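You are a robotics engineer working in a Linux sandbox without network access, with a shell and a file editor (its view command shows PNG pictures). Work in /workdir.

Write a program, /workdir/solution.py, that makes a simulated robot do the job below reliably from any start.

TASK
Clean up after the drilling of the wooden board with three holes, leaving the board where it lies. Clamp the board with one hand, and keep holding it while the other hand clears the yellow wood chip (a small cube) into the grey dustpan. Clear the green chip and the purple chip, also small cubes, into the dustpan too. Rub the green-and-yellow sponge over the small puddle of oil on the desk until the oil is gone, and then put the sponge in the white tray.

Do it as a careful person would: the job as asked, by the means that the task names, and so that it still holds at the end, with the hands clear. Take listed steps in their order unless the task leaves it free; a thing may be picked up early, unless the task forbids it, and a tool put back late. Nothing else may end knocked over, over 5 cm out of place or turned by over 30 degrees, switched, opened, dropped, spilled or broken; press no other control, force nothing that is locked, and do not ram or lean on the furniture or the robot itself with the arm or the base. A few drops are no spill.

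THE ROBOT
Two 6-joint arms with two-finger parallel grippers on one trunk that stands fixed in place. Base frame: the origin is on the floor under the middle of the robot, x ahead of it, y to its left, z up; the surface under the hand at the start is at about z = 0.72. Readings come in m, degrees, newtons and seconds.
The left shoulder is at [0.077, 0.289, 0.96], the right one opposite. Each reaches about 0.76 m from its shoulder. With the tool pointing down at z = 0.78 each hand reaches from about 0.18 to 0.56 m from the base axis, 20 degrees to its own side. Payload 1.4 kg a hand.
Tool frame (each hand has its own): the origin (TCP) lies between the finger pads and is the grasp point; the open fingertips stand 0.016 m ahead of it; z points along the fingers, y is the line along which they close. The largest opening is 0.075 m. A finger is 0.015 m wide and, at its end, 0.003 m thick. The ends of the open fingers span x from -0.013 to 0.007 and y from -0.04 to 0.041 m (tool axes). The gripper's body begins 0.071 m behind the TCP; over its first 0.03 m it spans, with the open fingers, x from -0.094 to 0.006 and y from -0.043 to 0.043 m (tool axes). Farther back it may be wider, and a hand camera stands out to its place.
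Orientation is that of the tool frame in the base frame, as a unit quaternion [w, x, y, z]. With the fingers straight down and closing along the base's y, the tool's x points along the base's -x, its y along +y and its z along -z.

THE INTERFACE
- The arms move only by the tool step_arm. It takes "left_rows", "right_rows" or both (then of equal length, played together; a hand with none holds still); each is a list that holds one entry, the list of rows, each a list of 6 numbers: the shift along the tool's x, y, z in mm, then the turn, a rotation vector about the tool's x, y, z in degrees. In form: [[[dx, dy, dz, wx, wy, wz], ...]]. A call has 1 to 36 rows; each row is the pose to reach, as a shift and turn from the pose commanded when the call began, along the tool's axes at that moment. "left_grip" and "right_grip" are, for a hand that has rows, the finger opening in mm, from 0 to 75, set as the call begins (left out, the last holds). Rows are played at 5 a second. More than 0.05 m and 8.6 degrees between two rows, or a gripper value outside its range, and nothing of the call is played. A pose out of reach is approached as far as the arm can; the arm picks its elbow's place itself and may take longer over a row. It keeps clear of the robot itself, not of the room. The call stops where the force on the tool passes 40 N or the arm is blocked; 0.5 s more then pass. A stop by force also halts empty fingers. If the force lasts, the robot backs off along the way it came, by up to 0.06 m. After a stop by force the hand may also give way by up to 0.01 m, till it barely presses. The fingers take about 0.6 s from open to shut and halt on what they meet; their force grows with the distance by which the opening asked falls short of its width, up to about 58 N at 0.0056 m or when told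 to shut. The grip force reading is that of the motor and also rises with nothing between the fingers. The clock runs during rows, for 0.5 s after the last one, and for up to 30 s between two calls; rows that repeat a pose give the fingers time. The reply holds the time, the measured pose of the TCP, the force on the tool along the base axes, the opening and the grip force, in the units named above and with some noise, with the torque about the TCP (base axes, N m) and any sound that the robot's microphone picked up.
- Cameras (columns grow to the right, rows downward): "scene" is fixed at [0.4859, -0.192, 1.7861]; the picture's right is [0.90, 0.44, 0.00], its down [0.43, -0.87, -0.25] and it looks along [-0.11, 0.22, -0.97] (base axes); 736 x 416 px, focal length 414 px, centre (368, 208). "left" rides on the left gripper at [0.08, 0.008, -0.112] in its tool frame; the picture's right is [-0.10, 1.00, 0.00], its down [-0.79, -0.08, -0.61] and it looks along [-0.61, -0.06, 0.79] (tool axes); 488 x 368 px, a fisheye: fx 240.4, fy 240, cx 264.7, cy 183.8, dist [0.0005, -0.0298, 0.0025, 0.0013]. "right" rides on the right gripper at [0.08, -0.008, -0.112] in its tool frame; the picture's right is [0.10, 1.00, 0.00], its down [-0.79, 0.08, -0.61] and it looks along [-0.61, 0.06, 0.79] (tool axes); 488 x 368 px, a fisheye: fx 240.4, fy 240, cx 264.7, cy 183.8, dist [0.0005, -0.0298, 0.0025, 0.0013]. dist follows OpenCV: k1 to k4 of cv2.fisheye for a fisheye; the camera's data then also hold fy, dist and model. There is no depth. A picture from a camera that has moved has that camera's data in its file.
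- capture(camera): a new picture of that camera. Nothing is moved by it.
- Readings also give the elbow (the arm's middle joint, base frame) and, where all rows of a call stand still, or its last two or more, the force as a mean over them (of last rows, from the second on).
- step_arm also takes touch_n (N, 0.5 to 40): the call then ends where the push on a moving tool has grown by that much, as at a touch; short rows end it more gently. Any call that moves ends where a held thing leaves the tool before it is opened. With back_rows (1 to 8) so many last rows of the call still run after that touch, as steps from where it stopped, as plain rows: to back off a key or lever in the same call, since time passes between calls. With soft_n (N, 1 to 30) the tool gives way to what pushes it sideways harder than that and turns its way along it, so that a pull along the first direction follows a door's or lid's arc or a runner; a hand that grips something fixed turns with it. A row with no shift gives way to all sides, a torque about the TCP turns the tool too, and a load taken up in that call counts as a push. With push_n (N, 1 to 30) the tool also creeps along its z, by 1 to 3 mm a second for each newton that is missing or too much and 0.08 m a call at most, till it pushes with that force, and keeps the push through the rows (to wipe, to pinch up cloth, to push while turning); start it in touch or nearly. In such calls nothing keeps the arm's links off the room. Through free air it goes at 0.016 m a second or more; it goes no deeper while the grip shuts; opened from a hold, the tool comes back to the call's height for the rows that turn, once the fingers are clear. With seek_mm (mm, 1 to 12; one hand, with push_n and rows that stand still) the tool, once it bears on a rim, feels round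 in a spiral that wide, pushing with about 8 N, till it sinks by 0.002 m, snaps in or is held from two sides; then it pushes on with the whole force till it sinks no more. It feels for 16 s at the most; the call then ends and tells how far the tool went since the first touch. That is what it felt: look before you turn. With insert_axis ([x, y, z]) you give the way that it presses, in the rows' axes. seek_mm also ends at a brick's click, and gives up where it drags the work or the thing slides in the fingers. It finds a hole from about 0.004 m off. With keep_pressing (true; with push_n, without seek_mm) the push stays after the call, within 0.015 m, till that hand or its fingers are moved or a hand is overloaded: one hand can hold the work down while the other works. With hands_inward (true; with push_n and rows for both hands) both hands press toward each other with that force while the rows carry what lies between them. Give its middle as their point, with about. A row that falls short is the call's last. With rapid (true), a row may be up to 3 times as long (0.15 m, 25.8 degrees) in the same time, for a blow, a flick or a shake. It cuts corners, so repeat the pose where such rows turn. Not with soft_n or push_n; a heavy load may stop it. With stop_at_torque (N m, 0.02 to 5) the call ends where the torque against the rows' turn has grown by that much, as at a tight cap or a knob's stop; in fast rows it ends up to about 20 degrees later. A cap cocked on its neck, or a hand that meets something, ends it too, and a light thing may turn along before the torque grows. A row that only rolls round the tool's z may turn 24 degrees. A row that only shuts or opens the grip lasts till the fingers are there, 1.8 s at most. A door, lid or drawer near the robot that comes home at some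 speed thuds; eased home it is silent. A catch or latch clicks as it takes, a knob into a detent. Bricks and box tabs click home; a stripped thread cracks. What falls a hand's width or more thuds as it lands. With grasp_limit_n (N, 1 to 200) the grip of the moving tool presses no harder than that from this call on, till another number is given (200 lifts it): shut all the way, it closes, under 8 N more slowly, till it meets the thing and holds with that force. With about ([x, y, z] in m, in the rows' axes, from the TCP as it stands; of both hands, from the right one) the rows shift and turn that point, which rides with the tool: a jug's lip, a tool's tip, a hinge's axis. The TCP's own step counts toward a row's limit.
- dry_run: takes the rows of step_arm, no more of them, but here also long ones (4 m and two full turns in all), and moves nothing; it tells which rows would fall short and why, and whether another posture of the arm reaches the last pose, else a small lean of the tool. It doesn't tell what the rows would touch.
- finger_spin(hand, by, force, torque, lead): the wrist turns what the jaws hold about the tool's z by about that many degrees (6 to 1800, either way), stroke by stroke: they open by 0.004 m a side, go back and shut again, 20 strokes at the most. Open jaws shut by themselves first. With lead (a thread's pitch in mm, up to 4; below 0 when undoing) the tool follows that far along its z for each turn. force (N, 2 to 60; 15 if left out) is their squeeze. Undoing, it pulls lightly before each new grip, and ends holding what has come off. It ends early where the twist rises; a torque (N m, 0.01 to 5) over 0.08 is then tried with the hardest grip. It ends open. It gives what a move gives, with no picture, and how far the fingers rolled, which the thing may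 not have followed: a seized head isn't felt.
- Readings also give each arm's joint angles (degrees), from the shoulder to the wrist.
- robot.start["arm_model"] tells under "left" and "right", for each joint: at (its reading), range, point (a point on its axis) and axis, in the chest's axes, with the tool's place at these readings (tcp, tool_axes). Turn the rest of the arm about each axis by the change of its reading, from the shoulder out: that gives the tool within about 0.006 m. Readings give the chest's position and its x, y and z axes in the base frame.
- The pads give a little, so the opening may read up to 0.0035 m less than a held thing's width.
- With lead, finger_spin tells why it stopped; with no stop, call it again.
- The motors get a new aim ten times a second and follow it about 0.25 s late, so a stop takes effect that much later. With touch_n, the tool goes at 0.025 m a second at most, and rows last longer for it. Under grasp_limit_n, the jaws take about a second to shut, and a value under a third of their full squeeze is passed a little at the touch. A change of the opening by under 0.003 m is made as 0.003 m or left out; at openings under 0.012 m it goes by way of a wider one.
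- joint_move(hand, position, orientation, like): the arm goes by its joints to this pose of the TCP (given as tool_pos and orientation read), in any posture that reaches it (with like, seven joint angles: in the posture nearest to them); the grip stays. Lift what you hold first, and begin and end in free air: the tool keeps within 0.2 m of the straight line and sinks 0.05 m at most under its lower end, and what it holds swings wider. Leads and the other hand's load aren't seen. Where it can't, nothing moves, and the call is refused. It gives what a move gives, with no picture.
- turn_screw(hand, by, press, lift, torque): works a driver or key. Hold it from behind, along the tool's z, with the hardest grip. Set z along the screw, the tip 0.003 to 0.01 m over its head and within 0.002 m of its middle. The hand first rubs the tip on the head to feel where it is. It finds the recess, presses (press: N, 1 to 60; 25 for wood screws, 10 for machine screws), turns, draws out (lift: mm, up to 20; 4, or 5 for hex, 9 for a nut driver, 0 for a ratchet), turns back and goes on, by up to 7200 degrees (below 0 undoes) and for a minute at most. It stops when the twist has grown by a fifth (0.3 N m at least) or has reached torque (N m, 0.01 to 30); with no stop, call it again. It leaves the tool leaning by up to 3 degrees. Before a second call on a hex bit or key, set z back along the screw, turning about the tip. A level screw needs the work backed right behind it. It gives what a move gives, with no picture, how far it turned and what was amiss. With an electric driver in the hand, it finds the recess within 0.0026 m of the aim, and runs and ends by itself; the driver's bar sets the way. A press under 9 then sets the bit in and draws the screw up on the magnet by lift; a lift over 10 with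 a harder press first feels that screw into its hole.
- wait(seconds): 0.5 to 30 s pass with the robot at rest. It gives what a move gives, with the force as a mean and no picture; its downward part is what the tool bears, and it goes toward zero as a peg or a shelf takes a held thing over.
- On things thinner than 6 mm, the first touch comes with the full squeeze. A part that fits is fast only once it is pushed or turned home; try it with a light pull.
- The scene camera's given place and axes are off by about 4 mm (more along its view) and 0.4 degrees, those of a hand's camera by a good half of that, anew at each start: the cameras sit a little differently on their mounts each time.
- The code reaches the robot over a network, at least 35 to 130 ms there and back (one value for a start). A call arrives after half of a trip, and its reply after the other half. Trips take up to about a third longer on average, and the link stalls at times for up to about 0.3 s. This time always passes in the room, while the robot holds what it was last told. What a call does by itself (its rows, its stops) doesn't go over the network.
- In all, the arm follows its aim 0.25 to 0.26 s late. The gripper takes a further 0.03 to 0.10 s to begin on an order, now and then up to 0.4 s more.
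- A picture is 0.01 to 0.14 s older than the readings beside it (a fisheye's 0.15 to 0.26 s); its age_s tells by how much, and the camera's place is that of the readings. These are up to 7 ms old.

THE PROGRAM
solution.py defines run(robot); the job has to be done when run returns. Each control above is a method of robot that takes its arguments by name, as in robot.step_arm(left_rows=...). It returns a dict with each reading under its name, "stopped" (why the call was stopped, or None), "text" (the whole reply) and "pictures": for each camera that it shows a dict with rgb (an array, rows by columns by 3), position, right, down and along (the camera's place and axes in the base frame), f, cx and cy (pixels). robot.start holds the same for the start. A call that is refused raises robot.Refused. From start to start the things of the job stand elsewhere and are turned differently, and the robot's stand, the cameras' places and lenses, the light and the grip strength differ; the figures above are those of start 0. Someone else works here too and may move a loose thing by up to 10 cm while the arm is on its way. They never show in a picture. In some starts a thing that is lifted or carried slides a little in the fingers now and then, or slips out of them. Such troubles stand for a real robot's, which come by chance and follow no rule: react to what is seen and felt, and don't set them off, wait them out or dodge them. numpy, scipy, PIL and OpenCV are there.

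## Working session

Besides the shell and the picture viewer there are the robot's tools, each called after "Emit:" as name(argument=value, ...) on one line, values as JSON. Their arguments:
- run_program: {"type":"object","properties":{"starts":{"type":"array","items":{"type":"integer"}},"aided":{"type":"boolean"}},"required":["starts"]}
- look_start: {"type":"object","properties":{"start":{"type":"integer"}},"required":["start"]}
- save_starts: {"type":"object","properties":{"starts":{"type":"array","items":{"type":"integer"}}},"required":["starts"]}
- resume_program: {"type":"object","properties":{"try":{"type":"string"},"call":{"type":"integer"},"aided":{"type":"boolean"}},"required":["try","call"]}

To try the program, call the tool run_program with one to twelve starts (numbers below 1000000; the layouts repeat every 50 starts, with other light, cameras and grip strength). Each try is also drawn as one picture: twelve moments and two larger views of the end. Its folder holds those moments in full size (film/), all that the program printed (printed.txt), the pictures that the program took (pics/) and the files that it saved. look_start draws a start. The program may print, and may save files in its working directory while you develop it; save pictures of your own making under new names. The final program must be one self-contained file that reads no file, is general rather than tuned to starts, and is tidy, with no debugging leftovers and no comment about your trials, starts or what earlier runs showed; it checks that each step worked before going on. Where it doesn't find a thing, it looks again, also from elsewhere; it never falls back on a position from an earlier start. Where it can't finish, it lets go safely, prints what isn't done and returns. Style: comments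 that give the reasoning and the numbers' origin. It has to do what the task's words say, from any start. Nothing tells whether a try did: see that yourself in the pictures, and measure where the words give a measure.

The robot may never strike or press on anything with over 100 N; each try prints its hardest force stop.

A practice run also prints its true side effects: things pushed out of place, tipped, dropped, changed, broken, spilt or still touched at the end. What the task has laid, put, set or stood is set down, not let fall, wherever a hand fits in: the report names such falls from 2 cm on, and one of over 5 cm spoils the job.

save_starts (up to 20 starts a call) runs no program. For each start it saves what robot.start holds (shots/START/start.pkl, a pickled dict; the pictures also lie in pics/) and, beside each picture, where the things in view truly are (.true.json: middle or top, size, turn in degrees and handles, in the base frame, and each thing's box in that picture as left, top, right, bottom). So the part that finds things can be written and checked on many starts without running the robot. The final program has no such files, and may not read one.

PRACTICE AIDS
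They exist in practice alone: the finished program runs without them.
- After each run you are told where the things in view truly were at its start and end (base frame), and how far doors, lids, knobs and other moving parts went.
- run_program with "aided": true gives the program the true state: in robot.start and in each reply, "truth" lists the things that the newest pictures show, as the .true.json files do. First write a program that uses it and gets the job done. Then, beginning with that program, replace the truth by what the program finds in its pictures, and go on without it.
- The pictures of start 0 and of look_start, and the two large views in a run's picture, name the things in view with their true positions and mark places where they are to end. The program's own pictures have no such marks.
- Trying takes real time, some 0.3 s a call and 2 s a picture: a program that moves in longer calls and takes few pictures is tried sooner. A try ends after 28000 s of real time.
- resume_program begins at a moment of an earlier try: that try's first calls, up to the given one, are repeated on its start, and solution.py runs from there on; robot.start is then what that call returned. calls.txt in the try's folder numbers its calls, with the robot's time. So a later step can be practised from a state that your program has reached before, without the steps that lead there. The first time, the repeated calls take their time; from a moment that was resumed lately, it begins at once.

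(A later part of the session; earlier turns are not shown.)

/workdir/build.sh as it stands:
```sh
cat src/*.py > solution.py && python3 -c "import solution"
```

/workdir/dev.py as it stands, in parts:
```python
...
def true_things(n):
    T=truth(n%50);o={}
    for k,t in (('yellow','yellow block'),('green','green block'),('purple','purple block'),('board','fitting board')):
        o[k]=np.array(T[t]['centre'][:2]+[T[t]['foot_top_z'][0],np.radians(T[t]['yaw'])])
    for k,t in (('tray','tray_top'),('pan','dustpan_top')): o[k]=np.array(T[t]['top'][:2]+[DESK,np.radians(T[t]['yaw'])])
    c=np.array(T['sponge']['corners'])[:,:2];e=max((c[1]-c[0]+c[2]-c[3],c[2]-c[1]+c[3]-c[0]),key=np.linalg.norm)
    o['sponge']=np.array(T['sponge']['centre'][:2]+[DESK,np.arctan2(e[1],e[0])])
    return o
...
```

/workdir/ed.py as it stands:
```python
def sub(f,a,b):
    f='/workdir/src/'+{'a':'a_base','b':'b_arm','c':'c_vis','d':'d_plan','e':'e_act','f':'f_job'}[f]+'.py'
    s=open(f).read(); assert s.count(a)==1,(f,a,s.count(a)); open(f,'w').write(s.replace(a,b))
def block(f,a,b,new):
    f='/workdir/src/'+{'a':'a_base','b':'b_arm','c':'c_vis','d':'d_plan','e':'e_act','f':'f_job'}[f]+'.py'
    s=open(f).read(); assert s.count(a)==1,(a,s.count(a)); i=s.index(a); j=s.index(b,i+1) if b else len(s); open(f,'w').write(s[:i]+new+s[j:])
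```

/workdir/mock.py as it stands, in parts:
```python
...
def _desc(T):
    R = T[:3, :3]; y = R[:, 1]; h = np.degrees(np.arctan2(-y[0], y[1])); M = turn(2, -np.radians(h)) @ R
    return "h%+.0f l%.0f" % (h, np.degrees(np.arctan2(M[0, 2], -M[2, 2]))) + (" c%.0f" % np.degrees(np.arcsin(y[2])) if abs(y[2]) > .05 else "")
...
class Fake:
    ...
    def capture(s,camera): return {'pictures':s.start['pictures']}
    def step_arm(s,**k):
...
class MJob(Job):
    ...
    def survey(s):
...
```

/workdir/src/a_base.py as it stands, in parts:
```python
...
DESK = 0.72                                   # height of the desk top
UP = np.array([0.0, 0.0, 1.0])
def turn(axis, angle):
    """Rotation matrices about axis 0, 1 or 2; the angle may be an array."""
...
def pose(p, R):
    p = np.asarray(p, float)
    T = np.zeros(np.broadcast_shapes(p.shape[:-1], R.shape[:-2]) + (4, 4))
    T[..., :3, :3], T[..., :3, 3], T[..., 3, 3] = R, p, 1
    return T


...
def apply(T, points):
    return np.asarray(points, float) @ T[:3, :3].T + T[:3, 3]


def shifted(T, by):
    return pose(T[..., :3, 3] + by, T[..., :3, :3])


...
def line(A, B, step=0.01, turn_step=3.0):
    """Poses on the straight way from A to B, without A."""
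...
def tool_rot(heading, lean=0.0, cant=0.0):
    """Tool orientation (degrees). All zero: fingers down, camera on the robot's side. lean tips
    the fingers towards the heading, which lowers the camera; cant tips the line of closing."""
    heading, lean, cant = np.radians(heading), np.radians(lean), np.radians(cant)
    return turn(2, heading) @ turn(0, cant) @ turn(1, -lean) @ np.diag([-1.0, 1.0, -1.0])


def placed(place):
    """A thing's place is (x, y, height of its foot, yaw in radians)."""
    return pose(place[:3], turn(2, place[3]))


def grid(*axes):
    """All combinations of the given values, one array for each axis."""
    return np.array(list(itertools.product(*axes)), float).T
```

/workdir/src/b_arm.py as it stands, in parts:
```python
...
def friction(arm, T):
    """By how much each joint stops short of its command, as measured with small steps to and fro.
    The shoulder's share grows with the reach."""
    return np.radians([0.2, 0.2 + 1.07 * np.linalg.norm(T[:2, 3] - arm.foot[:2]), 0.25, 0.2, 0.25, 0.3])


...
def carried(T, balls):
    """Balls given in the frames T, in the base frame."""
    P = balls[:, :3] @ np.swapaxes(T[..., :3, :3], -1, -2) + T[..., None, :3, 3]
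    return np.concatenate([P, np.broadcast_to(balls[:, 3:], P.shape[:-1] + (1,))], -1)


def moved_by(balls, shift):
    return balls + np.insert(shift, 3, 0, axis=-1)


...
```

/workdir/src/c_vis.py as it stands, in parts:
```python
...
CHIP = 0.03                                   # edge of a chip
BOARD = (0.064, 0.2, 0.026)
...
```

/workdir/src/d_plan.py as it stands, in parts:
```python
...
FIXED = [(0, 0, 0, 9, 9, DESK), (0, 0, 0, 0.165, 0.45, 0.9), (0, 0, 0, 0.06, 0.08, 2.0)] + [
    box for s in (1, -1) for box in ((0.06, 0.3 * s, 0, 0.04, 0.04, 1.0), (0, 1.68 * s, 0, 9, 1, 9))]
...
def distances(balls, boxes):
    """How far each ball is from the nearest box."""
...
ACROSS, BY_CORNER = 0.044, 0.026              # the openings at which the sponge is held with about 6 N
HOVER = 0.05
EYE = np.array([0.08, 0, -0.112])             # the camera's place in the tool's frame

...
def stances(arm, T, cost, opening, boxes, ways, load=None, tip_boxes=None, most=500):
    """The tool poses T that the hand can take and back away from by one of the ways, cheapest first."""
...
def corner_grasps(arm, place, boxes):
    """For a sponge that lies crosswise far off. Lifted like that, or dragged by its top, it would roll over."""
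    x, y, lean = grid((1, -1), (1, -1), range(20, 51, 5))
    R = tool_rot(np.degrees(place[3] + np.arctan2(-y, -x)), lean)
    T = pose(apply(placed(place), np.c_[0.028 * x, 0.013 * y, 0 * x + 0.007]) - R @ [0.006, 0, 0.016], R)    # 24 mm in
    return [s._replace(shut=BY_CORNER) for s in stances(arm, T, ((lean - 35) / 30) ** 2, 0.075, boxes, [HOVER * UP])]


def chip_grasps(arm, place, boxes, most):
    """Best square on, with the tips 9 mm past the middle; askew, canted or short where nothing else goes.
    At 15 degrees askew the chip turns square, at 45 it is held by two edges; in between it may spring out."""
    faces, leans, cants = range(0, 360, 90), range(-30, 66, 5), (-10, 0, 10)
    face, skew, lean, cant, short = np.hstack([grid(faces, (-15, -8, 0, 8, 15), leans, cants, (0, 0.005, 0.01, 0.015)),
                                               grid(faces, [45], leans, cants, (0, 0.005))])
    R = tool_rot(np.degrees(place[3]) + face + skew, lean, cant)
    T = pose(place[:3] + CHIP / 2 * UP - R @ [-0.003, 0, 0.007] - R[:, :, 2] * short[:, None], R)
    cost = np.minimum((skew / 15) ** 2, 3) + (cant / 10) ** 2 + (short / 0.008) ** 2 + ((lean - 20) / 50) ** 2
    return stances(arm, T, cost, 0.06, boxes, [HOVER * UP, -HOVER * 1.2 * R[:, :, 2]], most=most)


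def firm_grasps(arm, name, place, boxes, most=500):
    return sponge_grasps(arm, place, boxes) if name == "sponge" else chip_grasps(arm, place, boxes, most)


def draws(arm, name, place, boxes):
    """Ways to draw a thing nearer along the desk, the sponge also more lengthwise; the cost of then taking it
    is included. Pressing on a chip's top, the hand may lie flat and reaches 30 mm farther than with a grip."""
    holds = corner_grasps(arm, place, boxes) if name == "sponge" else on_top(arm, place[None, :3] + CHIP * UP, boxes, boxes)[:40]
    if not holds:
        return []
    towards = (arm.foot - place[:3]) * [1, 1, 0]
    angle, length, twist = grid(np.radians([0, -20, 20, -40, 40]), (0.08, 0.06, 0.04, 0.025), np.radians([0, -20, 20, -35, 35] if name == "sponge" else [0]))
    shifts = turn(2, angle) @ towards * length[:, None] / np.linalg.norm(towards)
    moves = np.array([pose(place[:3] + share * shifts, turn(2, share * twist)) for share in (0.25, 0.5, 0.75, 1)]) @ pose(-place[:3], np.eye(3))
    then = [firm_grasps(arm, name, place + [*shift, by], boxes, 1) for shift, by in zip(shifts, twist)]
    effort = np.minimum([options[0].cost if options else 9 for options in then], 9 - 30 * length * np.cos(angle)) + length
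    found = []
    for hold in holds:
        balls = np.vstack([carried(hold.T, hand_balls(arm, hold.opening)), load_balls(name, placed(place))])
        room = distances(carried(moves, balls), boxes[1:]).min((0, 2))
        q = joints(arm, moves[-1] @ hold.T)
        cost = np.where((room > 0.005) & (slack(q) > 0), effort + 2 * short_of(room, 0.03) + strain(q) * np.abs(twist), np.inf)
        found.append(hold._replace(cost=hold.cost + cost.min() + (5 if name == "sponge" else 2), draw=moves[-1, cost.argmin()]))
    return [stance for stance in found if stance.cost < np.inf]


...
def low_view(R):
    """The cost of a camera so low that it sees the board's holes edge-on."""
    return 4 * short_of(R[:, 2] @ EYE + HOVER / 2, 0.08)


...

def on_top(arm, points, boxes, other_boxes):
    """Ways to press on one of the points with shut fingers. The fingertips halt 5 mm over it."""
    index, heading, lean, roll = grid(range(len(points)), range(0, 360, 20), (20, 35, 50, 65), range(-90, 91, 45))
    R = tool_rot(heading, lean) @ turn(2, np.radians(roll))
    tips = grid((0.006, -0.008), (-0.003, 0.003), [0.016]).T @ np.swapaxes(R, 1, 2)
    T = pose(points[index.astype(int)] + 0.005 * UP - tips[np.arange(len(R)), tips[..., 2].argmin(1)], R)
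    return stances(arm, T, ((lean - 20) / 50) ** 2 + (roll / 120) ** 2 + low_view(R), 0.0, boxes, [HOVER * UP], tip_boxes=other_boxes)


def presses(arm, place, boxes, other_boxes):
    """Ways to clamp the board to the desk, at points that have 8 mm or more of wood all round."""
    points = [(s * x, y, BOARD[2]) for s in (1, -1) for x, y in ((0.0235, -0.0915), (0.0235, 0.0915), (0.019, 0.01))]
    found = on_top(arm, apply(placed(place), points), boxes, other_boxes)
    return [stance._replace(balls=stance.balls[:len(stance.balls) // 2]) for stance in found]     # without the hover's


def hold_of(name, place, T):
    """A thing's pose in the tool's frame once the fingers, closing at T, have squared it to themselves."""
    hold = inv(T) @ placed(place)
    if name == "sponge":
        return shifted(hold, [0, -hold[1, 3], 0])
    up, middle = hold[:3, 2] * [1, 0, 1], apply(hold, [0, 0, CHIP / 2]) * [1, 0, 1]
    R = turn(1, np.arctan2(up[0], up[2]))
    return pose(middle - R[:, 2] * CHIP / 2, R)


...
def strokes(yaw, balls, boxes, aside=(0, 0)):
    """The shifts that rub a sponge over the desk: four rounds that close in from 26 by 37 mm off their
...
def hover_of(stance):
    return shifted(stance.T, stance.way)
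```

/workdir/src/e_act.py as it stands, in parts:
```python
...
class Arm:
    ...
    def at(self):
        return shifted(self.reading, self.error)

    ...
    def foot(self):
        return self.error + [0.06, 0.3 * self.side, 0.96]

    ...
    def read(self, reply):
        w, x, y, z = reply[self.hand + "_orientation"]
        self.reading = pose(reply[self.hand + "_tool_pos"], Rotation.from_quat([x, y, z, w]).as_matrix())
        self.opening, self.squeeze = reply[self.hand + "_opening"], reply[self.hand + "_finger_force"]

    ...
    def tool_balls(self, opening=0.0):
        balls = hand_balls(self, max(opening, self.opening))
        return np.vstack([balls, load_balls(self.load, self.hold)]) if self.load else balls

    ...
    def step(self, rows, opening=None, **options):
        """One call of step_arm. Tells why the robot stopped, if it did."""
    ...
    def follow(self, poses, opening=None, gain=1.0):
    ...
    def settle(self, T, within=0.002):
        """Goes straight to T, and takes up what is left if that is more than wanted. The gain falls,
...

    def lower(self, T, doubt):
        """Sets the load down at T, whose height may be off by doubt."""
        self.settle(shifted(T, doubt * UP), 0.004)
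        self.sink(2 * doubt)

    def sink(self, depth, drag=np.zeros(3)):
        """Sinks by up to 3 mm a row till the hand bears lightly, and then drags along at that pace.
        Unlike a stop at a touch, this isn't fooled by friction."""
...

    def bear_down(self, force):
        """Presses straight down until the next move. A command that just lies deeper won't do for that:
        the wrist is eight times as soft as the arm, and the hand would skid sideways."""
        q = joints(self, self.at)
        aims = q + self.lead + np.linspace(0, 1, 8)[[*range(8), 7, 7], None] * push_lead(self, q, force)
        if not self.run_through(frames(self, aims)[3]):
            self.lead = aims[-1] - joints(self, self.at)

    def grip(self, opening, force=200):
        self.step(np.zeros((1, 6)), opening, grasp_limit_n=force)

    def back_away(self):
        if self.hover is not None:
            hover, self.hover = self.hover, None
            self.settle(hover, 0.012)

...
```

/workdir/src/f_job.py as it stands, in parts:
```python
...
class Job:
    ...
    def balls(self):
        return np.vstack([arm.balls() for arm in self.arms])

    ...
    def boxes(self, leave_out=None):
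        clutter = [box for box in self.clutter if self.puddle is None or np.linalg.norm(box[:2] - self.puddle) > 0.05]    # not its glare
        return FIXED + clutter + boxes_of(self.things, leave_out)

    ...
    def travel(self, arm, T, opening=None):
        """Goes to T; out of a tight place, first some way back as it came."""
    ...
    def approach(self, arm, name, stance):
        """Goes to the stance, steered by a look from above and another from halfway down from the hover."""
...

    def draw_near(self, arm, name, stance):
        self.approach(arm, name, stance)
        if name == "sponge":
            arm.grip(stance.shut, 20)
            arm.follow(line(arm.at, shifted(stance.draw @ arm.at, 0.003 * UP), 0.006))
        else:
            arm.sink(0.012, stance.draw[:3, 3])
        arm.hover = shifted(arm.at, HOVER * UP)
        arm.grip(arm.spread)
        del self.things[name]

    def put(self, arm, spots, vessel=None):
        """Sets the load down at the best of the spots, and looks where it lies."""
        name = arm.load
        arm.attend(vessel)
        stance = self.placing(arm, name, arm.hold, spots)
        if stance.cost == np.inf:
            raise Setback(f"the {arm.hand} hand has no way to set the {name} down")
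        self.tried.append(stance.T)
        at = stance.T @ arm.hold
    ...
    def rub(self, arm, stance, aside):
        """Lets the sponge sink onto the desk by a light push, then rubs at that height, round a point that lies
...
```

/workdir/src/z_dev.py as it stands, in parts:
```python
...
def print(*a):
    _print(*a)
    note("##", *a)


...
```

```bash
cd /workdir && cat > t85.py <<'E'
import sys
exec(open('mock.py').read().split("if __name__")[0])
r=Fake(27);r.notes=[];j=MJob(r);j.truth=true_things(27);j.b0=j.balls();j.survey();arm=j.arms[0]
arm.error=np.array([-.008,.002,.013]);p=j.things['purple'];boxes=FIXED
u=(p[:3]-arm.foot)*[1,1,0];u/=np.linalg.norm(u)
def reach(f):
    lo=-.05;hi=.08
    for _ in range(8):
        m=(lo+hi)/2
        if f(p+[*(m*u),0]): lo=m
        else: hi=m
    return lo
for short in (.01,.015):
  for h in (.015,.02,.025):
    out=[]
    for c in (0,10,20,30,40):
        def f(place):
            face,skew,lean,cant=grid(range(0,360,90),(-8,0,8),range(40,76,2),(c,-c))
            R=tool_rot(np.degrees(place[3])+face+skew,lean,cant)
            T=pose(place[:3]+h*UP-R@[-0.003,0,0.007]-R[:,:,2]*short,R)
            return stances(arm,T,0*lean,0.05,boxes,[HOVER*UP],most=1)
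        m=reach(f);s=f(p+[*(m*u),0]);out.append(f"c{c}: {m*1000:.0f} {_desc(s[0].T) if s else ''}")
    print(short,h,' | '.join(out))
for lean0 in (45,50,55,60,65,70):
  out=[]
  for roll0 in (0,30,45,60,90):
    def f(place):
        heading,roll=grid(range(-60,30,5),(roll0,-roll0))
        R=tool_rot(heading,lean0+0*roll)@turn(2,np.radians(roll))
        T=pose(place[:3]+0.035*UP+0.027*u-R@[0.006,0,0.016],R)
        return stances(arm,T,0*roll,0.0,boxes,[HOVER*UP],most=1)
    out.append(f"roll{roll0}: {reach(f)*1000:.0f}")
  print('hook lean',lean0,' | '.join(out))
E
export OMP_NUM_THREADS=1 OPENBLAS_NUM_THREADS=1; python t85.py
```

```text
0.01 0.015 c0: -15 h-33 l54 | c10: -7 h-33 l54 c10 | c20: 4 h-41 l58 c20 | c30: -50  | c40: -50 
0.01 0.02 c0: -9 h-33 l56 | c10: -2 h-33 l56 c10 | c20: 9 h-33 l60 c20 | c30: 17 h-41 l62 c30 | c40: -50 
0.01 0.025 c0: -4 h-33 l58 | c10: 4 h-33 l58 c10 | c20: 14 h-33 l62 c20 | c30: 21 h-41 l63 c30 | c40: 28 h-49 l66 c40
0.015 0.015 c0: -6 h-33 l56 | c10: 2 h-33 l56 c10 | c20: 8 h-41 l58 c20 | c30: 14 h-49 l58 c30 | c40: -50 
0.015 0.02 c0: -0 h-33 l58 | c10: 7 h-33 l58 c10 | c20: 14 h-33 l60 c20 | c30: 22 h-41 l62 c30 | c40: 28 h-49 l63 c40
0.015 0.025 c0: 0 h-33 l58 | c10: 13 h-33 l60 c10 | c20: 19 h-33 l62 c20 | c30: 26 h-41 l63 c30 | c40: 34 h-49 l68 c40
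hook lean 45 roll0: -50 | roll30: -50 | roll45: -50 | roll60: -48 | roll90: -30
hook lean 50 roll0: -50 | roll30: -48 | roll45: -40 | roll60: -32 | roll90: -16
hook lean 55 roll0: -37 | roll30: -32 | roll45: -26 | roll60: -19 | roll90: -5
hook lean 60 roll0: -23 | roll30: -18 | roll45: -13 | roll60: -7 | roll90: 3
hook lean 65 roll0: -11 | roll30: -7 | roll45: -2 | roll60: 2 | roll90: 10
hook lean 70 roll0: -50 | roll30: 2 | roll45: 5 | roll60: 9 | roll90: 13
```

```bash
cd /workdir && python - <<'E'
from ed import *
block('d','def chip_grasps(','def firm_grasps','''def at_chip(place, height, face, skew, lean, cant, short):
    """Tool poses with the fingertips 9 mm, less short, past a point at this height over the chip's foot."""
    R = tool_rot(np.degrees(place[3]) + face + skew, lean, cant)
    return pose(place[:3] + height * UP - R @ [-0.003, 0, 0.007] - R[:, :, 2] * short[:, None], R)


def chip_grasps(arm, place, boxes, most):
    """Best square on and past its middle; askew, canted or short where nothing else goes, and it can't be drawn nearer.
    At 15 degrees askew the chip turns square, at 45 it is held by two edges; in between it may spring out."""
    leans, cants = range(-30, 66, 5), (-10, 0, 10)
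    face, skew, lean, cant, short = np.hstack([grid(FACES, SKEWS, leans, cants, (0, 0.005, 0.01, 0.015)), grid(FACES, [45], leans, cants, (0, 0.005))])
    T = at_chip(place, CHIP / 2, face, skew, lean, cant, short)
    cost = np.minimum((skew / 15) ** 2, 3) + (cant / 10) ** 2 + ((lean - 20) / 50) ** 2 + (short / (0.006 if place[2] == DESK else 0.008)) ** 2
    return stances(arm, T, cost, 0.06, boxes, [HOVER * UP, -HOVER * 1.2 * T[:, :3, 2]], most=most)


def edge_grasps(arm, place, boxes):
    """For a chip far off. A high grip and a wide cant lift the camera, so the hand can lie flatter and reaches 30 mm farther."""
    face, skew, lean, cant, short = grid(FACES, SKEWS, range(36, 66, 3), range(-30, 31, 10), (0, 0.005, 0.01, 0.015))
    T = at_chip(place, 0.02, face, skew, lean, cant, short)
    return stances(arm, T, (skew / 15) ** 2 + (cant / 20) ** 2 + (short / 0.01) ** 2, 0.06, boxes, [HOVER * UP], most=60)


''')
sub('d','''    """Ways to draw a thing nearer along the desk, the sponge also more lengthwise; the cost of then taking it
    is included. Pressing on a chip's top, the hand may lie flat and reaches 30 mm farther than with a grip."""
    holds = corner_grasps(arm, place, boxes) if name == "sponge" else on_top(arm, place[None, :3] + CHIP * UP, boxes, boxes)[:40]
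''','''    """Ways to draw a thing nearer along the desk, by a grip too slight to lift it; the sponge also more lengthwise.
    The cost of then taking it is included."""
    holds = (corner_grasps if name == "sponge" else edge_grasps)(arm, place, boxes)
''')
sub('d','HOVER = 0.05\n','FACES, SKEWS = range(0, 360, 90), (-15, -8, 0, 8, 15)      # in degrees, from which to come at a chip\nHOVER = 0.05\n')
block('d','def on_top(','def hold_of','''def presses(arm, place, boxes, other_boxes):
    """Ways to clamp the board to the desk with shut fingers, at points that have 8 mm or more
    of wood all round. The fingertips halt 5 mm over them."""
    points = np.array([(s * x, y, BOARD[2] + 0.005) for s in (1, -1) for x, y in ((0.0235, -0.0915), (0.0235, 0.0915), (0.019, 0.01))])
    index, heading, lean, roll = grid(range(len(points)), range(0, 360, 20), (20, 35, 50, 65), range(-90, 91, 45))
    R = tool_rot(heading, lean) @ turn(2, np.radians(roll))
    tips = grid((0.006, -0.008), (-0.003, 0.003), [0.016]).T @ np.swapaxes(R, 1, 2)
    T = pose(apply(placed(place), points[index.astype(int)]) - tips[np.arange(len(R)), tips[..., 2].argmin(1)], R)
    cost = ((lean - 20) / 50) ** 2 + (roll / 120) ** 2 + low_view(R)
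    found = stances(arm, T, cost, 0.0, boxes, [HOVER * UP], tip_boxes=other_boxes)
    return [stance._replace(balls=stance.balls[:len(stance.balls) // 2]) for stance in found]     # without the hover's


''')
block('f','    def draw_near(','    def put(','''    def draw_near(self, arm, name, stance):
        self.approach(arm, name, stance)
        arm.grip(stance.shut, 20)
        arm.follow(line(arm.at, shifted(stance.draw @ arm.at, 0.003 * UP), 0.006))
        arm.hover = shifted(arm.at, HOVER * UP)
        arm.grip(arm.spread)
        del self.things[name]

''')
block('e','    def lower(','    def bear_down','''    def lower(self, T, doubt):
        """Sets the load down at T, whose height may be off by doubt: from there it sinks by up to 3 mm
        a row till the load bears. Unlike a stop at a touch, this isn't fooled by friction."""
        self.settle(shifted(T, doubt * UP), 0.004)
        self.step(np.zeros((round(2 * doubt / 0.003) + 4, 6)), push_n=2, insert_axis=(-self.at[2, :3]).tolist())

''')
E
grep -v "^  \[" runs/043_start622/log.txt | grep -v "^survey" | cut -c1-175 | awk '/green/{exit} {print}' | head -60; grep -n "stopped in row" runs/043_start622/log.txt | cut -c1-150
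```

```text
plan left yellow 8.7 0.5s pick 6.2 [ 0.659 -0.089  0.769] h-32 l60 c0 partner 1.5 [ 0.518 -0.145  0.751] h+103 l32 c-20 gap 57
sight board [9.  0.4 0. ] 1.2 dz 16.9 tilt [ 2.1 -3.2] share 1.00
sight board [ 0.3 -1.   0. ] 0.1 dz -3.4 tilt [ 0.4 -0.6] share 1.00
arrived board error [-9.  1. 13.]
plan left yellow 8.8 0.1s pick 6.2 [ 0.659 -0.089  0.769] h-32 l60 c0 partner 0.0 [ 0.519 -0.148  0.75 ] h+104 l29 c-15 gap 49
sight yellow [ 15.5 -24.    0. ] -1.5 dz -13.6 tilt [ 1.  -0.1] share 1.00
## Setback: as the left hand sees the yellow, it can't get there this way
RECOVER 1
plan left yellow inf 0.0s None None
plan left yellow inf 0.0s None None
plan right yellow inf 6.4s None None
plan right yellow 31.0 6.8s pick 1.3 [ 0.673 -0.11   0.765] h+55 l55 c0 partner 6.2 [ 0.514 -0.105  0.766] h-133 l45 c33 gap 64
sight board [-3.2 -3.3  0. ] -1.0 dz -5.7 tilt [1.6 0.2] share 1.00
sight board [0.6 4.4 0. ] 0.2 dz 1.8 tilt [1.2 0.2] share 1.00
arrived board error [ -5.  11. -11.]
plan right yellow 26.3 5.0s pick 1.0 [ 0.673 -0.11   0.765] h+55 l55 c0 partner 0.0 [ 0.509 -0.1    0.757] h-133 l47 c34 gap 69
sight yellow [14.7  0.7  0. ] 3.7 dz 14.1 tilt [ 1.4 -2.5] share 0.93
sight yellow [6.3 4.9 0. ] 6.2 dz -3.2 tilt [-0.1 -0.6] share 0.79
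## Setback: as the right hand sees the yellow, it can't get there this way
RECOVER 2
plan left yellow 18.1 0.4s pick 9.9 [ 0.661 -0.089  0.768] h-34 l65 c0 partner 4.8 [ 0.545 -0.158  0.749] h+13 l39 c30 gap 46
plan left yellow 13.1 0.5s pick 10.1 [ 0.662 -0.088  0.767] h-42 l65 c10 partner 1.8 [ 0.525 -0.171  0.764] h-30 l0 c50 gap 81
sight board [10.8  0.9  0. ] 1.2 dz 6.3 tilt [ 1.1 -3.8] share 1.00
sight board [-0.8 -2.   0. ] -0.2 dz -2.7 tilt [-0.2 -0.6] share 1.00
arrived board error [-19.   2.  17.]
plan left yellow inf 0.0s None None
## Setback: the hand on the board is in the way
RECOVER 3
plan left yellow inf 0.0s None None
plan left yellow inf 0.0s None None
plan right yellow 26.4 6.5s pick 4.3 [ 0.668 -0.114  0.767] h+48 l60 c10 partner 4.9 [ 0.535 -0.103  0.75 ] h+13 l23 c-30 gap 31
plan right yellow 18.6 7.5s pick 1.3 [ 0.671 -0.11   0.765] h+48 l55 c0 partner 1.4 [ 0.514 -0.105  0.766] h-133 l45 c33 gap 54
sight board [ 1.5 -5.5  0. ] -1.2 dz -3.6 tilt [1.2 0. ] share 1.00
sight board [-1.1  4.4  0. ] 0.5 dz 4.5 tilt [1.4 0.4] share 1.00
arrived board error [ -5.  12. -10.]
plan right yellow 19.1 5.6s pick 1.9 [ 0.67  -0.109  0.765] h+41 l55 c0 partner 0.0 [ 0.511 -0.1    0.758] h-132 l47 c33 gap 56
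sight yellow [ -5.9 -16.2   0. ] 0.8 dz 4.0 tilt [-0.2 -1.2] share 0.90
sight yellow [-4.3 -3.2  0. ] -7.4 dz -0.9 tilt [ 0.6 -0.1] share 0.67
arrived yellow error [-15.  14.  21.]
put right yellow
sight yellow [19.5 17.7  0. ] 1.4 dz 12.1 tilt [ 1.5 -0.6] share 0.83
plan left yellow 1.8 5.6s pick 0.4 [0.364 0.021 0.745] h+39 l20 c0 partner 1.4 [ 0.564 -0.154  0.751] h+13 l21 c20 gap 122
sight board [ 0.7 -3.9  0. ] 1.6 dz -4.2 tilt [ 1.8 -4.9] share 1.00
sight board [-0.4  0.3  0. ] 0.5 dz -2.8 tilt [ 0.7 -0.4] share 0.99
arrived board error [-20.   5.  10.]
plan left yellow 1.2 0.1s pick 0.4 [0.365 0.031 0.745] h-51 l20 c0 partner 0.0 [ 0.565 -0.155  0.749] h+13 l18 c19 gap 152
sight yellow [-13.3   0.8   0. ] 5.0 dz 15.9 tilt [ 1.8 -0.5] share 1.00
sight yellow [-0.5  3.3  0. ] -0.3 dz -4.6 tilt [ 0.8 -0.7] share 1.00
arrived yellow error [-2. 20. -2.]
put left yellow
sight pan [16.  -1.8  0. ] -0.4 dz 5.2 tilt [-0.5  2. ] share 0.92
sight yellow [ 7.8 -4.7  0. ] 2.6 dz -0.3 tilt [-0.7 -0. ] share 1.00
334:  [258] 527.3 r n15 at [ 0.563 -0.334  0.748] e [0.3 1.6 3.5] 0.3 F [-0.  0.  0.] o 25.8 g 5.6  stopped in row 16 (right hand): the held thing lef
353:  [272] 548.8 r n1 at [ 0.605 -0.321  0.741]  F [ 1.  0. -0.] o 43.8 g 7.2 ['grasp_limit_n'] stopped in row 1 (right hand): the held thing left th
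358:  [277] 564.1 r n48 at [ 0.377 -0.059  0.736] e [-8.9 -1.7  2.3] 6.2 F [-0. -1.  1.] o 43.8 g 7.3  stopped in row 14 (right hand): the force on th
359:TEXT right_joint angles: [44.7, 40.6, 0.0, 121.6, -10.1, 120.9, 35.0] | stops so far: 1, the hardest at 40 N | stopped in row 14 (right hand): the
360:## Setback: the right arm was stopped: stopped in row 14 (right hand): the force on the tool passed its limit at 40 N (the readings are from after
368:  [284] 575.6 r n48 at [ 0.386 -0.073  0.734] e [  1.4 -17.2   0.8] 4.0 F [-1.  0.  1.] o 43.8 g 7.9  stopped in row 5 (right hand): the force on 
369:TEXT right_joint angles: [40.0, 39.4, 0.0, 124.8, -15.3, 114.2, 30.3] | stops so far: 2, the hardest at 40 N | stopped in row 5 (right hand): the 
370:## Setback: the right arm was stopped: stopped in row 5 (right hand): the force on the tool passed its limit at 40 N (the readings are from after 
379:  [292] 588.2 r n48 at [ 0.391 -0.072  0.734] e [  1.1 -18.6   0.3] 4.2 F [-2.  0.  1.] o 43.8 g 7.1  stopped in row 6 (right hand): the force on 
380:TEXT right_joint angles: [38.7, 39.4, 0.0, 126.1, -19.2, 111.4, 29.5] | stops so far: 3, the hardest at 40 N | stopped in row 6 (right hand): the 
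381:## Setback: the right arm was stopped: stopped in row 6 (right hand): the force on the tool passed its limit at 40 N (the readings are from after 
390:  [300] 600.7 r n48 at [ 0.389 -0.071  0.734] e [  0.4 -17.8   1. ] 4.7 F [-1. -0.  2.] o 43.8 g 7.1  stopped in row 5 (right hand): the force on 
391:TEXT right_joint angles: [40.0, 39.7, 0.0, 125.0, -17.1, 114.0, 29.5] | stops so far: 4, the hardest at 40 N | stopped in row 5 (right hand): the 
```

```bash
cd /workdir && sed -n '346,400p' runs/043_start622/log.txt | grep -v "capture\|TEXT\|##" | cut -c1-210; grep -h -A2 "push_n" runs/040_start5{02,03,04}/log.txt | grep "n48" | head -4 | cut -c1-120
```

```text
  [266] 541.3 r n3 at [ 0.607 -0.322  0.796] e [1.4 0.2 0.9] 0.2 F [ 9. -3. -1.] o 75.1 g 0.1  
  [267] 542.9 r n3 at [ 0.603 -0.321  0.768] e [-2.4  1.  -1.2] 0.4 F [-10.   3.   1.] o 75.1 g 0.0  
sight sponge [ 0.  -1.3  0. ] -0.1 dz 0.3 tilt [-0.5 -0.4] share 1.00
  [269] 544.3 r n3 at [ 0.606 -0.324  0.748] e [ 1.2 -1.8  2.9] 0.4 F [-4.  1.  2.] o 75.1 g 0.0  
  [270] 545.3 r n1 at [ 0.604 -0.321  0.742] e [-1.2  0.3 -2.8] 0.2 F [-7.  0.  3.] o 75.1 g 0.0  
arrived sponge error [-11.   3.  10.]
  [272] 548.8 r n1 at [ 0.605 -0.321  0.741]  F [ 1.  0. -0.] o 43.8 g 7.2 ['grasp_limit_n'] stopped in row 1 (right hand): the held thing left the tool;
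  [273] 550.6 r n5 at [ 0.603 -0.32   0.791] e [-1.8  1.3 -4.1] 0.8 F [ 6. -2. -2.] o 43.8 g 7.1  
  [274] 555.2 r n19 at [ 0.383 -0.075  0.814] e [ 0.3 -0.4 -0.3] 0.4 F [0. 0. 1.] o 43.8 g 7.6  
  [275] 556.9 r n5 at [ 0.384 -0.075  0.764] e [ 0.8 -0.3 -0.7] 0.2 F [-1.  0.  2.] o 43.8 g 6.7  
  [276] 560.9 r n17 at [ 0.386 -0.074  0.733]  F [-3. -2.  7.] o 43.8 g 7.6 ['push_n'] 
  [277] 564.1 r n48 at [ 0.377 -0.059  0.736] e [-8.9 -1.7  2.3] 6.2 F [-0. -1.  1.] o 43.8 g 7.3  stopped in row 14 (right hand): the force on the tool passed
RECOVER 1
  [279] 567.3 r n7 at [ 0.382 -0.077  0.812] e [-0.7 -1.8 -3.1] 0.9 F [ 2.  2. -4.] o 43.8 g 6.8  
survey boa(0.617 -0.118 0.720 102) pan(0.589 0.284 0.720 182) tra(0.381 -0.284 0.720 55) yel(0.599 0.279 0.725 9) gre(0.567 0.328 0.725 -29) pur(0.591 0.216 0.725 5) unseen {'sponge'} oil [ 0.3916744  -0.074928
  [281] 568.4 r n1 at [ 0.382 -0.075  0.814] e [-1.2 -0.2 -0.6] 0.4 F [ 3.  1. -2.] o 43.8 g 6.4  
  [282] 570.2 r n5 at [ 0.383 -0.073  0.764] e [ 0.1  1.6 -0.3] 0.2 F [-0. -0.  4.] o 43.8 g 7.7  
  [283] 574.1 r n17 at [ 0.385 -0.073  0.734]  F [-2. -2.  7.] o 43.8 g 7.8 ['push_n'] 
  [284] 575.6 r n48 at [ 0.386 -0.073  0.734] e [  1.4 -17.2   0.8] 4.0 F [-1.  0.  1.] o 43.8 g 7.9  stopped in row 5 (right hand): the force on the tool passed 
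RECOVER 2
  [286] 578.8 r n7 at [ 0.384 -0.076  0.814] e [ 1.3 -0.7 -0.9] 0.7 F [ 1.  2. -1.] o 43.8 g 7.1  
survey boa(0.617 -0.118 0.720 102) pan(0.589 0.284 0.720 182) tra(0.381 -0.284 0.720 55) yel(0.600 0.279 0.725 9) gre(0.567 0.328 0.725 -30) pur(0.591 0.216 0.725 3) unseen {'sponge'} oil [ 0.3916744  -0.074928
  [288] 579.9 r n1 at [ 0.383 -0.074  0.816] e [0.5 1.  0.9] 0.4 F [ 2.  0. -1.] o 43.8 g 7.1  
  [289] 581.7 r n5 at [ 0.38  -0.077  0.762] e [-2.5 -2.1 -2.3] 0.7 F [0. 0. 1.] o 43.8 g 6.9  
  [290] 582.6 r n1 at [ 0.384 -0.075  0.764] e [ 1.4  0.4 -0.4] 0.4 F [ 1.  2. -1.] o 43.8 g 6.8  
  [291] 586.6 r n17 at [ 0.39  -0.07   0.733]  F [-3. -2.  6.] o 43.8 g 7.7 ['push_n'] 
  [292] 588.2 r n48 at [ 0.391 -0.072  0.734] e [  1.1 -18.6   0.3] 4.2 F [-2.  0.  1.] o 43.8 g 7.1  stopped in row 6 (right hand): the force on the tool passed 
RECOVER 3
  [294] 591.4 r n7 at [ 0.383 -0.075  0.814] e [-0.1  0.3 -1. ] 0.4 F [ 2.  0. -3.] o 43.8 g 6.9  
survey boa(0.617 -0.118 0.720 102) pan(0.589 0.284 0.720 182) tra(0.381 -0.284 0.720 55) yel(0.600 0.279 0.725 9) gre(0.567 0.328 0.725 -31) pur(0.591 0.216 0.725 3) unseen {'sponge'} oil [ 0.3916744  -0.074928
  [296] 592.5 r n1 at [ 0.384 -0.075  0.816] e [ 1.  -0.4  1. ] 0.3 F [ 1.  4. -1.] o 43.8 g 6.9  
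  [297] 594.2 r n5 at [ 0.38  -0.077  0.762] e [-2.5 -2.4 -2.6] 1.1 F [ 0. -0.  1.] o 43.8 g 6.9  
  [298] 595.2 r n1 at [ 0.384 -0.074  0.764] e [ 1.   0.5 -0.7] 0.4 F [ 2.  2. -2.] o 43.8 g 6.9  
  [299] 599.1 r n17 at [ 0.389 -0.07   0.733]  F [-3. -3.  7.] o 43.8 g 7.5 ['push_n'] 
  [300] 600.7 r n48 at [ 0.389 -0.071  0.734] e [  0.4 -17.8   1. ] 4.7 F [-1. -0.  2.] o 43.8 g 7.1  stopped in row 5 (right hand): the force on the tool passed 
RECOVER 4
  [302] 603.9 r n7 at [ 0.384 -0.076  0.813] e [ 0.8 -1.  -1.4] 0.6 F [-2. -2. -1.] o 43.8 g 7.1  
survey boa(0.617 -0.118 0.720 102) pan(0.589 0.284 0.720 182) tra(0.381 -0.284 0.720 55) yel(0.599 0.279 0.725 8) gre(0.567 0.328 0.725 -30) pur(0.591 0.216 0.725 4) unseen {'sponge'} oil [ 0.3916744  -0.074928
  [304] 604.9 r n1 at [ 0.383 -0.074  0.815] e [-0.3  1.   0.3] 0.2 F [-1. -1. -3.] o 43.8 g 6.9  
  [305] 606.7 r n5 at [ 0.382 -0.078  0.763] e [-0.7 -2.6 -1.5] 0.6 F [-1. -0.  3.] o 43.8 g 7.2  
  [306] 610.6 r n17 at [ 0.384 -0.076  0.733]  F [-4. -1.  8.] o 43.8 g 6.6 ['push_n'] 
  [309] 622.1 r n48 at [ 0.382 -0.073  0.733] e [ -2.8 -13.2  -0.3] 3.3 F [-7. -6. 11.] o 43.8 g 8.0  
  [310] 624.3 r n7 at [ 0.385 -0.069  0.809] e [ 1.7  6.3 -6.1] 3.1 F [-2. -1. -3.] o 43.8 g 6.9  
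  [120] 233.7 r n48 at [ 0.339 -0.075  0.742] e [ -7.1 -16.1  -5.2] 3.5 F [-2. -5.  7.] o 44.5 g 7.0  
  [129] 257.9 r n48 at [ 0.34  -0.08   0.745] e [ -3.  -11.4  -1. ] 2.3 F [-3. -4.  4.] o 44.5 g 7.8  
  [103] 198.8 r n48 at [ 0.288 -0.028  0.754] e [ 5.9 -6.8  0. ] 2.3 F [-1. -5.  5.] o 43.5 g 5.2  
  [112] 223.2 r n48 at [ 0.286 -0.026  0.753] e [ 7.9 -5.9 -0.1] 2.1 F [-1. -5.  4.] o 43.5 g 5.0  grep: runs/040_start502/log.txt: No such file or directory
```

```bash
cd /workdir && grep -n "plan.*sponge\|DRAWN\|arrived sponge" runs/043_start622/log.txt | cut -c1-130; grep "^27[4-8]\b\|^ *27[4-8] \|^ *284 " runs/043_start622/calls.txt | cut -c1-330; ls runs/043_start622/pics | tail -22 | tr '\n' ' '; grep -c "force on the tool passed" runs/0[34]*/log.txt | grep -v ":0"
```

```text
218:DRAWN purple [-0.074 -0.031  0.   ]
240:DRAWN purple [-0.074 -0.03   0.   ]
261:DRAWN purple [-0.056 -0.021  0.   ]
282:DRAWN purple [-0.074 -0.03   0.   ]
318:plan right sponge 5.2 0.3s pick 5.2 [ 0.641 -0.314  0.744] h+31 l35 c0 partner 0.0 [0.261 0.477 0.985] h+20 l0 c0 gap 526
319:plan left sponge inf 0.0s None None
332:arrived sponge error [-11.   4.  13.]
337:DRAWN sponge [0.064 0.182 0.   ]
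342:plan right sponge 1.9 0.1s pick 0.3 [ 0.605 -0.322  0.745] h+61 l40 c0 partner 0.0 [0.265 0.48  0.981] h+20 l0 c0 gap 533
352:arrived sponge error [-11.   3.  10.]
274 555.2 s step_arm
275 556.9 s step_arm
276 560.9 s step_arm
277 564.1 s step_arm
278 565.2 s wait
284 575.6 s step_arm
317_scene.json 317_scene.png 324_scene.json 324_scene.png 332_scene.json 332_scene.png 340_scene.json 340_scene.png 349_scene.json 349_scene.png 358_scene.json 358_scene.png 360_scene.json 360_scene.png 362_right.json 362_right.png 364_right.json 364_right.png 371_right.json 371_right.png 373_scene.json 373_scene.png runs/043_start622/log.txt:11
```

```bash
cd /workdir && ls runs/043_start622/pics/*.png | tail -16 | xargs -n1 basename | tr '\n' ' '; python - <<'E'
import cv2,numpy as np
d='runs/043_start622/pics/'
a=cv2.imread(d+'317_scene.png');b=cv2.imread(d+'358_scene.png')
cv2.imwrite('v/a.png',np.hstack([cv2.resize(x[40:340,200:560],None,fx=1.6,fy=1.6) for x in (a,b)]))
E
```

```text
283_right.png 286_right.png 299_scene.png 301_right.png 304_right.png 317_scene.png 324_scene.png 332_scene.png 340_scene.png 349_scene.png 358_scene.png 360_scene.png 362_right.png 364_right.png 371_right.png 373_scene.png 
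```

View /workdir/v/a.png

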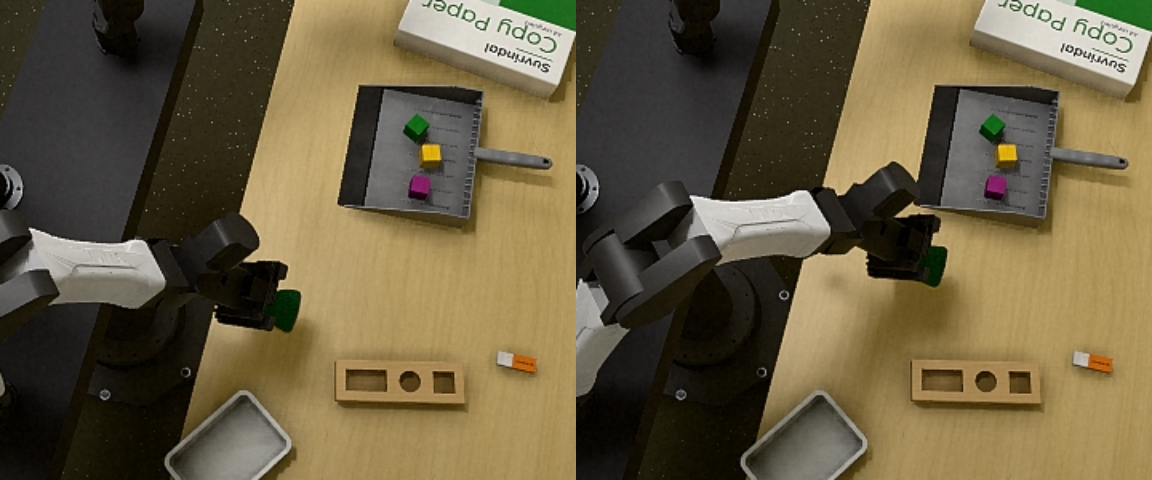

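```bash
cd /workdir && cat src/a_base.py > solution.py && cat >> solution.py <<'E'

def run(robot):
    r = robot.start
    w, x, y, z = r["right_orientation"]
    R = Rotation.from_quat([x, y, z, w]).as_matrix()
    p0 = np.array(r["right_tool_pos"])
    print(p0, "heading", np.degrees(np.arctan2(R[1, 2], R[0, 2])).round(), "lean", np.degrees(np.arccos(-R[2, 2])).round())
    robot.capture(camera="right")
    h = R[:, 2] * [1, 1, 0]; h /= np.linalg.norm(h); s = np.cross(UP, h)
    for name, d in (("fwd", h), ("fwd", h), ("left", s), ("left", s), ("back", -h), ("back", -h), ("back", -h), ("right", -s), ("right", -s), ("right", -s), ("fwd", h), ("fwd", h), ("fwd", h)):
        v = 15 * d @ R
        r = robot.step_arm(right_rows=[[[*v, 0, 0, 0]]])
        e = np.array(r["right_tool_pos"]) - p0
        print(name, np.round([1000 * e @ h, 1000 * e @ s, 1000 * e[2]]), np.round(r["right_wrist_force"]), (r["stopped"] or "")[:50])
    robot.capture(camera="right")
E
```

```text
(no output)
```

Emit:
resume_program(try="043_start622", call=283)

```text
start 622: the program ran to its end; ended at 584 s after 15 calls; force stops 1, the hardest at 40 N; side effects: sponge is still touched; picture: runs/045_start622/film.png
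truly, at the start (base frame, m): fitting board middle [0.613, -0.123, 0.733], turned 103.0 degrees; yellow block middle [0.681, -0.108, 0.761], turned 148.0 degrees; dustpan top [0.596, 0.278, 0.725], turned -178.0 degrees; green block middle [0.452, -0.005, 0.735], turned -50.0 degrees; purple block middle [0.681, 0.11, 0.735], turned -56.0 degrees; sponge middle [0.668, -0.294, 0.736]; tray top [0.385, -0.29, 0.724], turned 54.0 degrees; sorting tray middle [0.385, -0.29, 0.736], turned 54.0 degrees
truly, at the end (base frame, m): fitting board middle [0.62, -0.126, 0.733], turned 101.0 degrees; yellow block middle [0.606, 0.271, 0.739], turned -166.0 degrees; dustpan top [0.596, 0.278, 0.725], turned -178.0 degrees; green block middle [0.574, 0.32, 0.739], turned -30.0 degrees; purple block middle [0.597, 0.209, 0.739], turned -90.0 degrees; sponge middle [0.39, -0.064, 0.737]; tray top [0.385, -0.29, 0.724], turned 54.0 degrees; sorting tray middle [0.385, -0.29, 0.736], turned 54.0 degrees; USB cable middle [0.361, 0.66, 0.722]; USB cable connector middle [0.366, 0.669, 0.723], turned 0.0 degrees; USB cable connector middle [0.307, 0.718, 0.723], turned 180.0 degrees; pedestal top drawer middle [0.644, -0.115, 0.452], slid to 0.0 (shut 0.0, open 0.4); dustpan middle [0.634, 0.279, 0.752], turned -178.0 degrees; eraser middle [0.8, -0.05, 0.726], turned 180.0 degrees
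truly, parts that move: top black filing cabinet drawer slides from 0 (shut) to 415 (open) mm: 0 at the start, 0 to 0 on the way, 0 at the end; pedestal top drawer slides from 0 (shut) to 400 (open) mm: 0 at the start, 0 to 0 on the way, 0 at the end
[ 0.3965 -0.0786  0.7232] heading 0.0 lean 41.0
fwd [ 1. -0.  0.] [-13.  -3.  16.] 
fwd [2. 0. 1.] [-21.  -4.  22.] 
left [2. 2. 1.] [-19.  -9.  23.] 
left [2. 4. 3.] [-19. -14.  24.] 
back [-1.  5.  2.] [-9. -7. 18.] 
back [ 4. 25.  3.] [ 1. -0.  3.] 
back [-3. 29.  1.] [ 6.  2. -0.] 
right [-4. 24.  1.] [ 2.  4. -1.] 
right [-6. 13.  0.] [2. 3. 0.] 
right [-7.  2.  0.] [ 1.  5. -0.] 
fwd [-7.  1. -0.] [-10.   1.   7.] 
fwd [-6.  1.  0.] [-18.  -0.  17.] 
fwd [-5.  2.  1.] [-26.  -1.  26.]
```

```bash
cd /workdir && for f in runs/03[6-9]*/log.txt runs/04[0-3]*/log.txt; do grep "^oil" $f | awk '{printf "%s,", $2}'; echo -n " "; done; echo; python - <<'E'
from ed import *
block('d','def strokes(','def wipe_spots','''def strokes(heading, balls, boxes, aside=(0, 0)):
    """The shifts that rub a sponge over the desk: five times to and fro across the hand's heading, while it draws
    back by 50 mm. Pushed ahead, the leaning hand would jam like chalk on a slate. The soft wrist swallows about
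    15 mm of each 42. They are cut short where the balls would come within 10 mm of something."""
    angle = np.arange(61) * np.pi / 6
    wanted = np.c_[np.linspace(0.025, -0.025, 61), 0.042 * np.sin(angle), 0 * angle] @ turn(2, heading).T + [*aside, 0]
    shares = np.linspace(1, 0, 11)
    fits = distances(moved_by(balls, (shares[:, None, None] * wanted)[:, :, None]), boxes[1:]).min(-1) > 0.01
    fits[-1] = True
    return wanted * shares[fits.argmax(0), None]


''')
block('f','    def rub(','    def oil_left','''    def rub(self, arm, stance, aside):
        """Lets the sponge sink onto the desk by a light push, then rubs at that height, round a point that lies
        aside from the stance. Under a lasting push it would sink to the fingertips and drag."""
        heading = np.arctan2(-stance.T[0, 1], stance.T[1, 1])
        shifts = strokes(heading, carried(stance.T, arm.tool_balls()), self.boxes(), aside)
        self.travel(arm, shifted(hover_of(stance), shifts[0]))
        arm.hover = hover_of(stance)
        arm.lower(shifted(stance.T, shifts[0]), 0.02)
        arm.follow(shifted(arm.at, shifts[1:] - shifts[0]))
        arm.hover = shifted(arm.at, stance.way)
        arm.back_away()

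''')
E
sh build.sh
```

```text
0,0, 0,0, 0,0, 0,0, 0, 0, 0,0, 0,0, 0,0, 0,0, 0,0, 0,0, 0,0, 0,0, 0,0, 0,0, 0,0, 0,0, 0,0, 0,0,  0,0, 0,0, 0,0, 0,0, 0,0, 0,0, 0,0, 0,0, 0,0, 0,0, 2,55,46,35,17,32,65,55, 210,217,220,222,243,211,225,216, 0,0, 0,0, 0,0, 0,0, 
```

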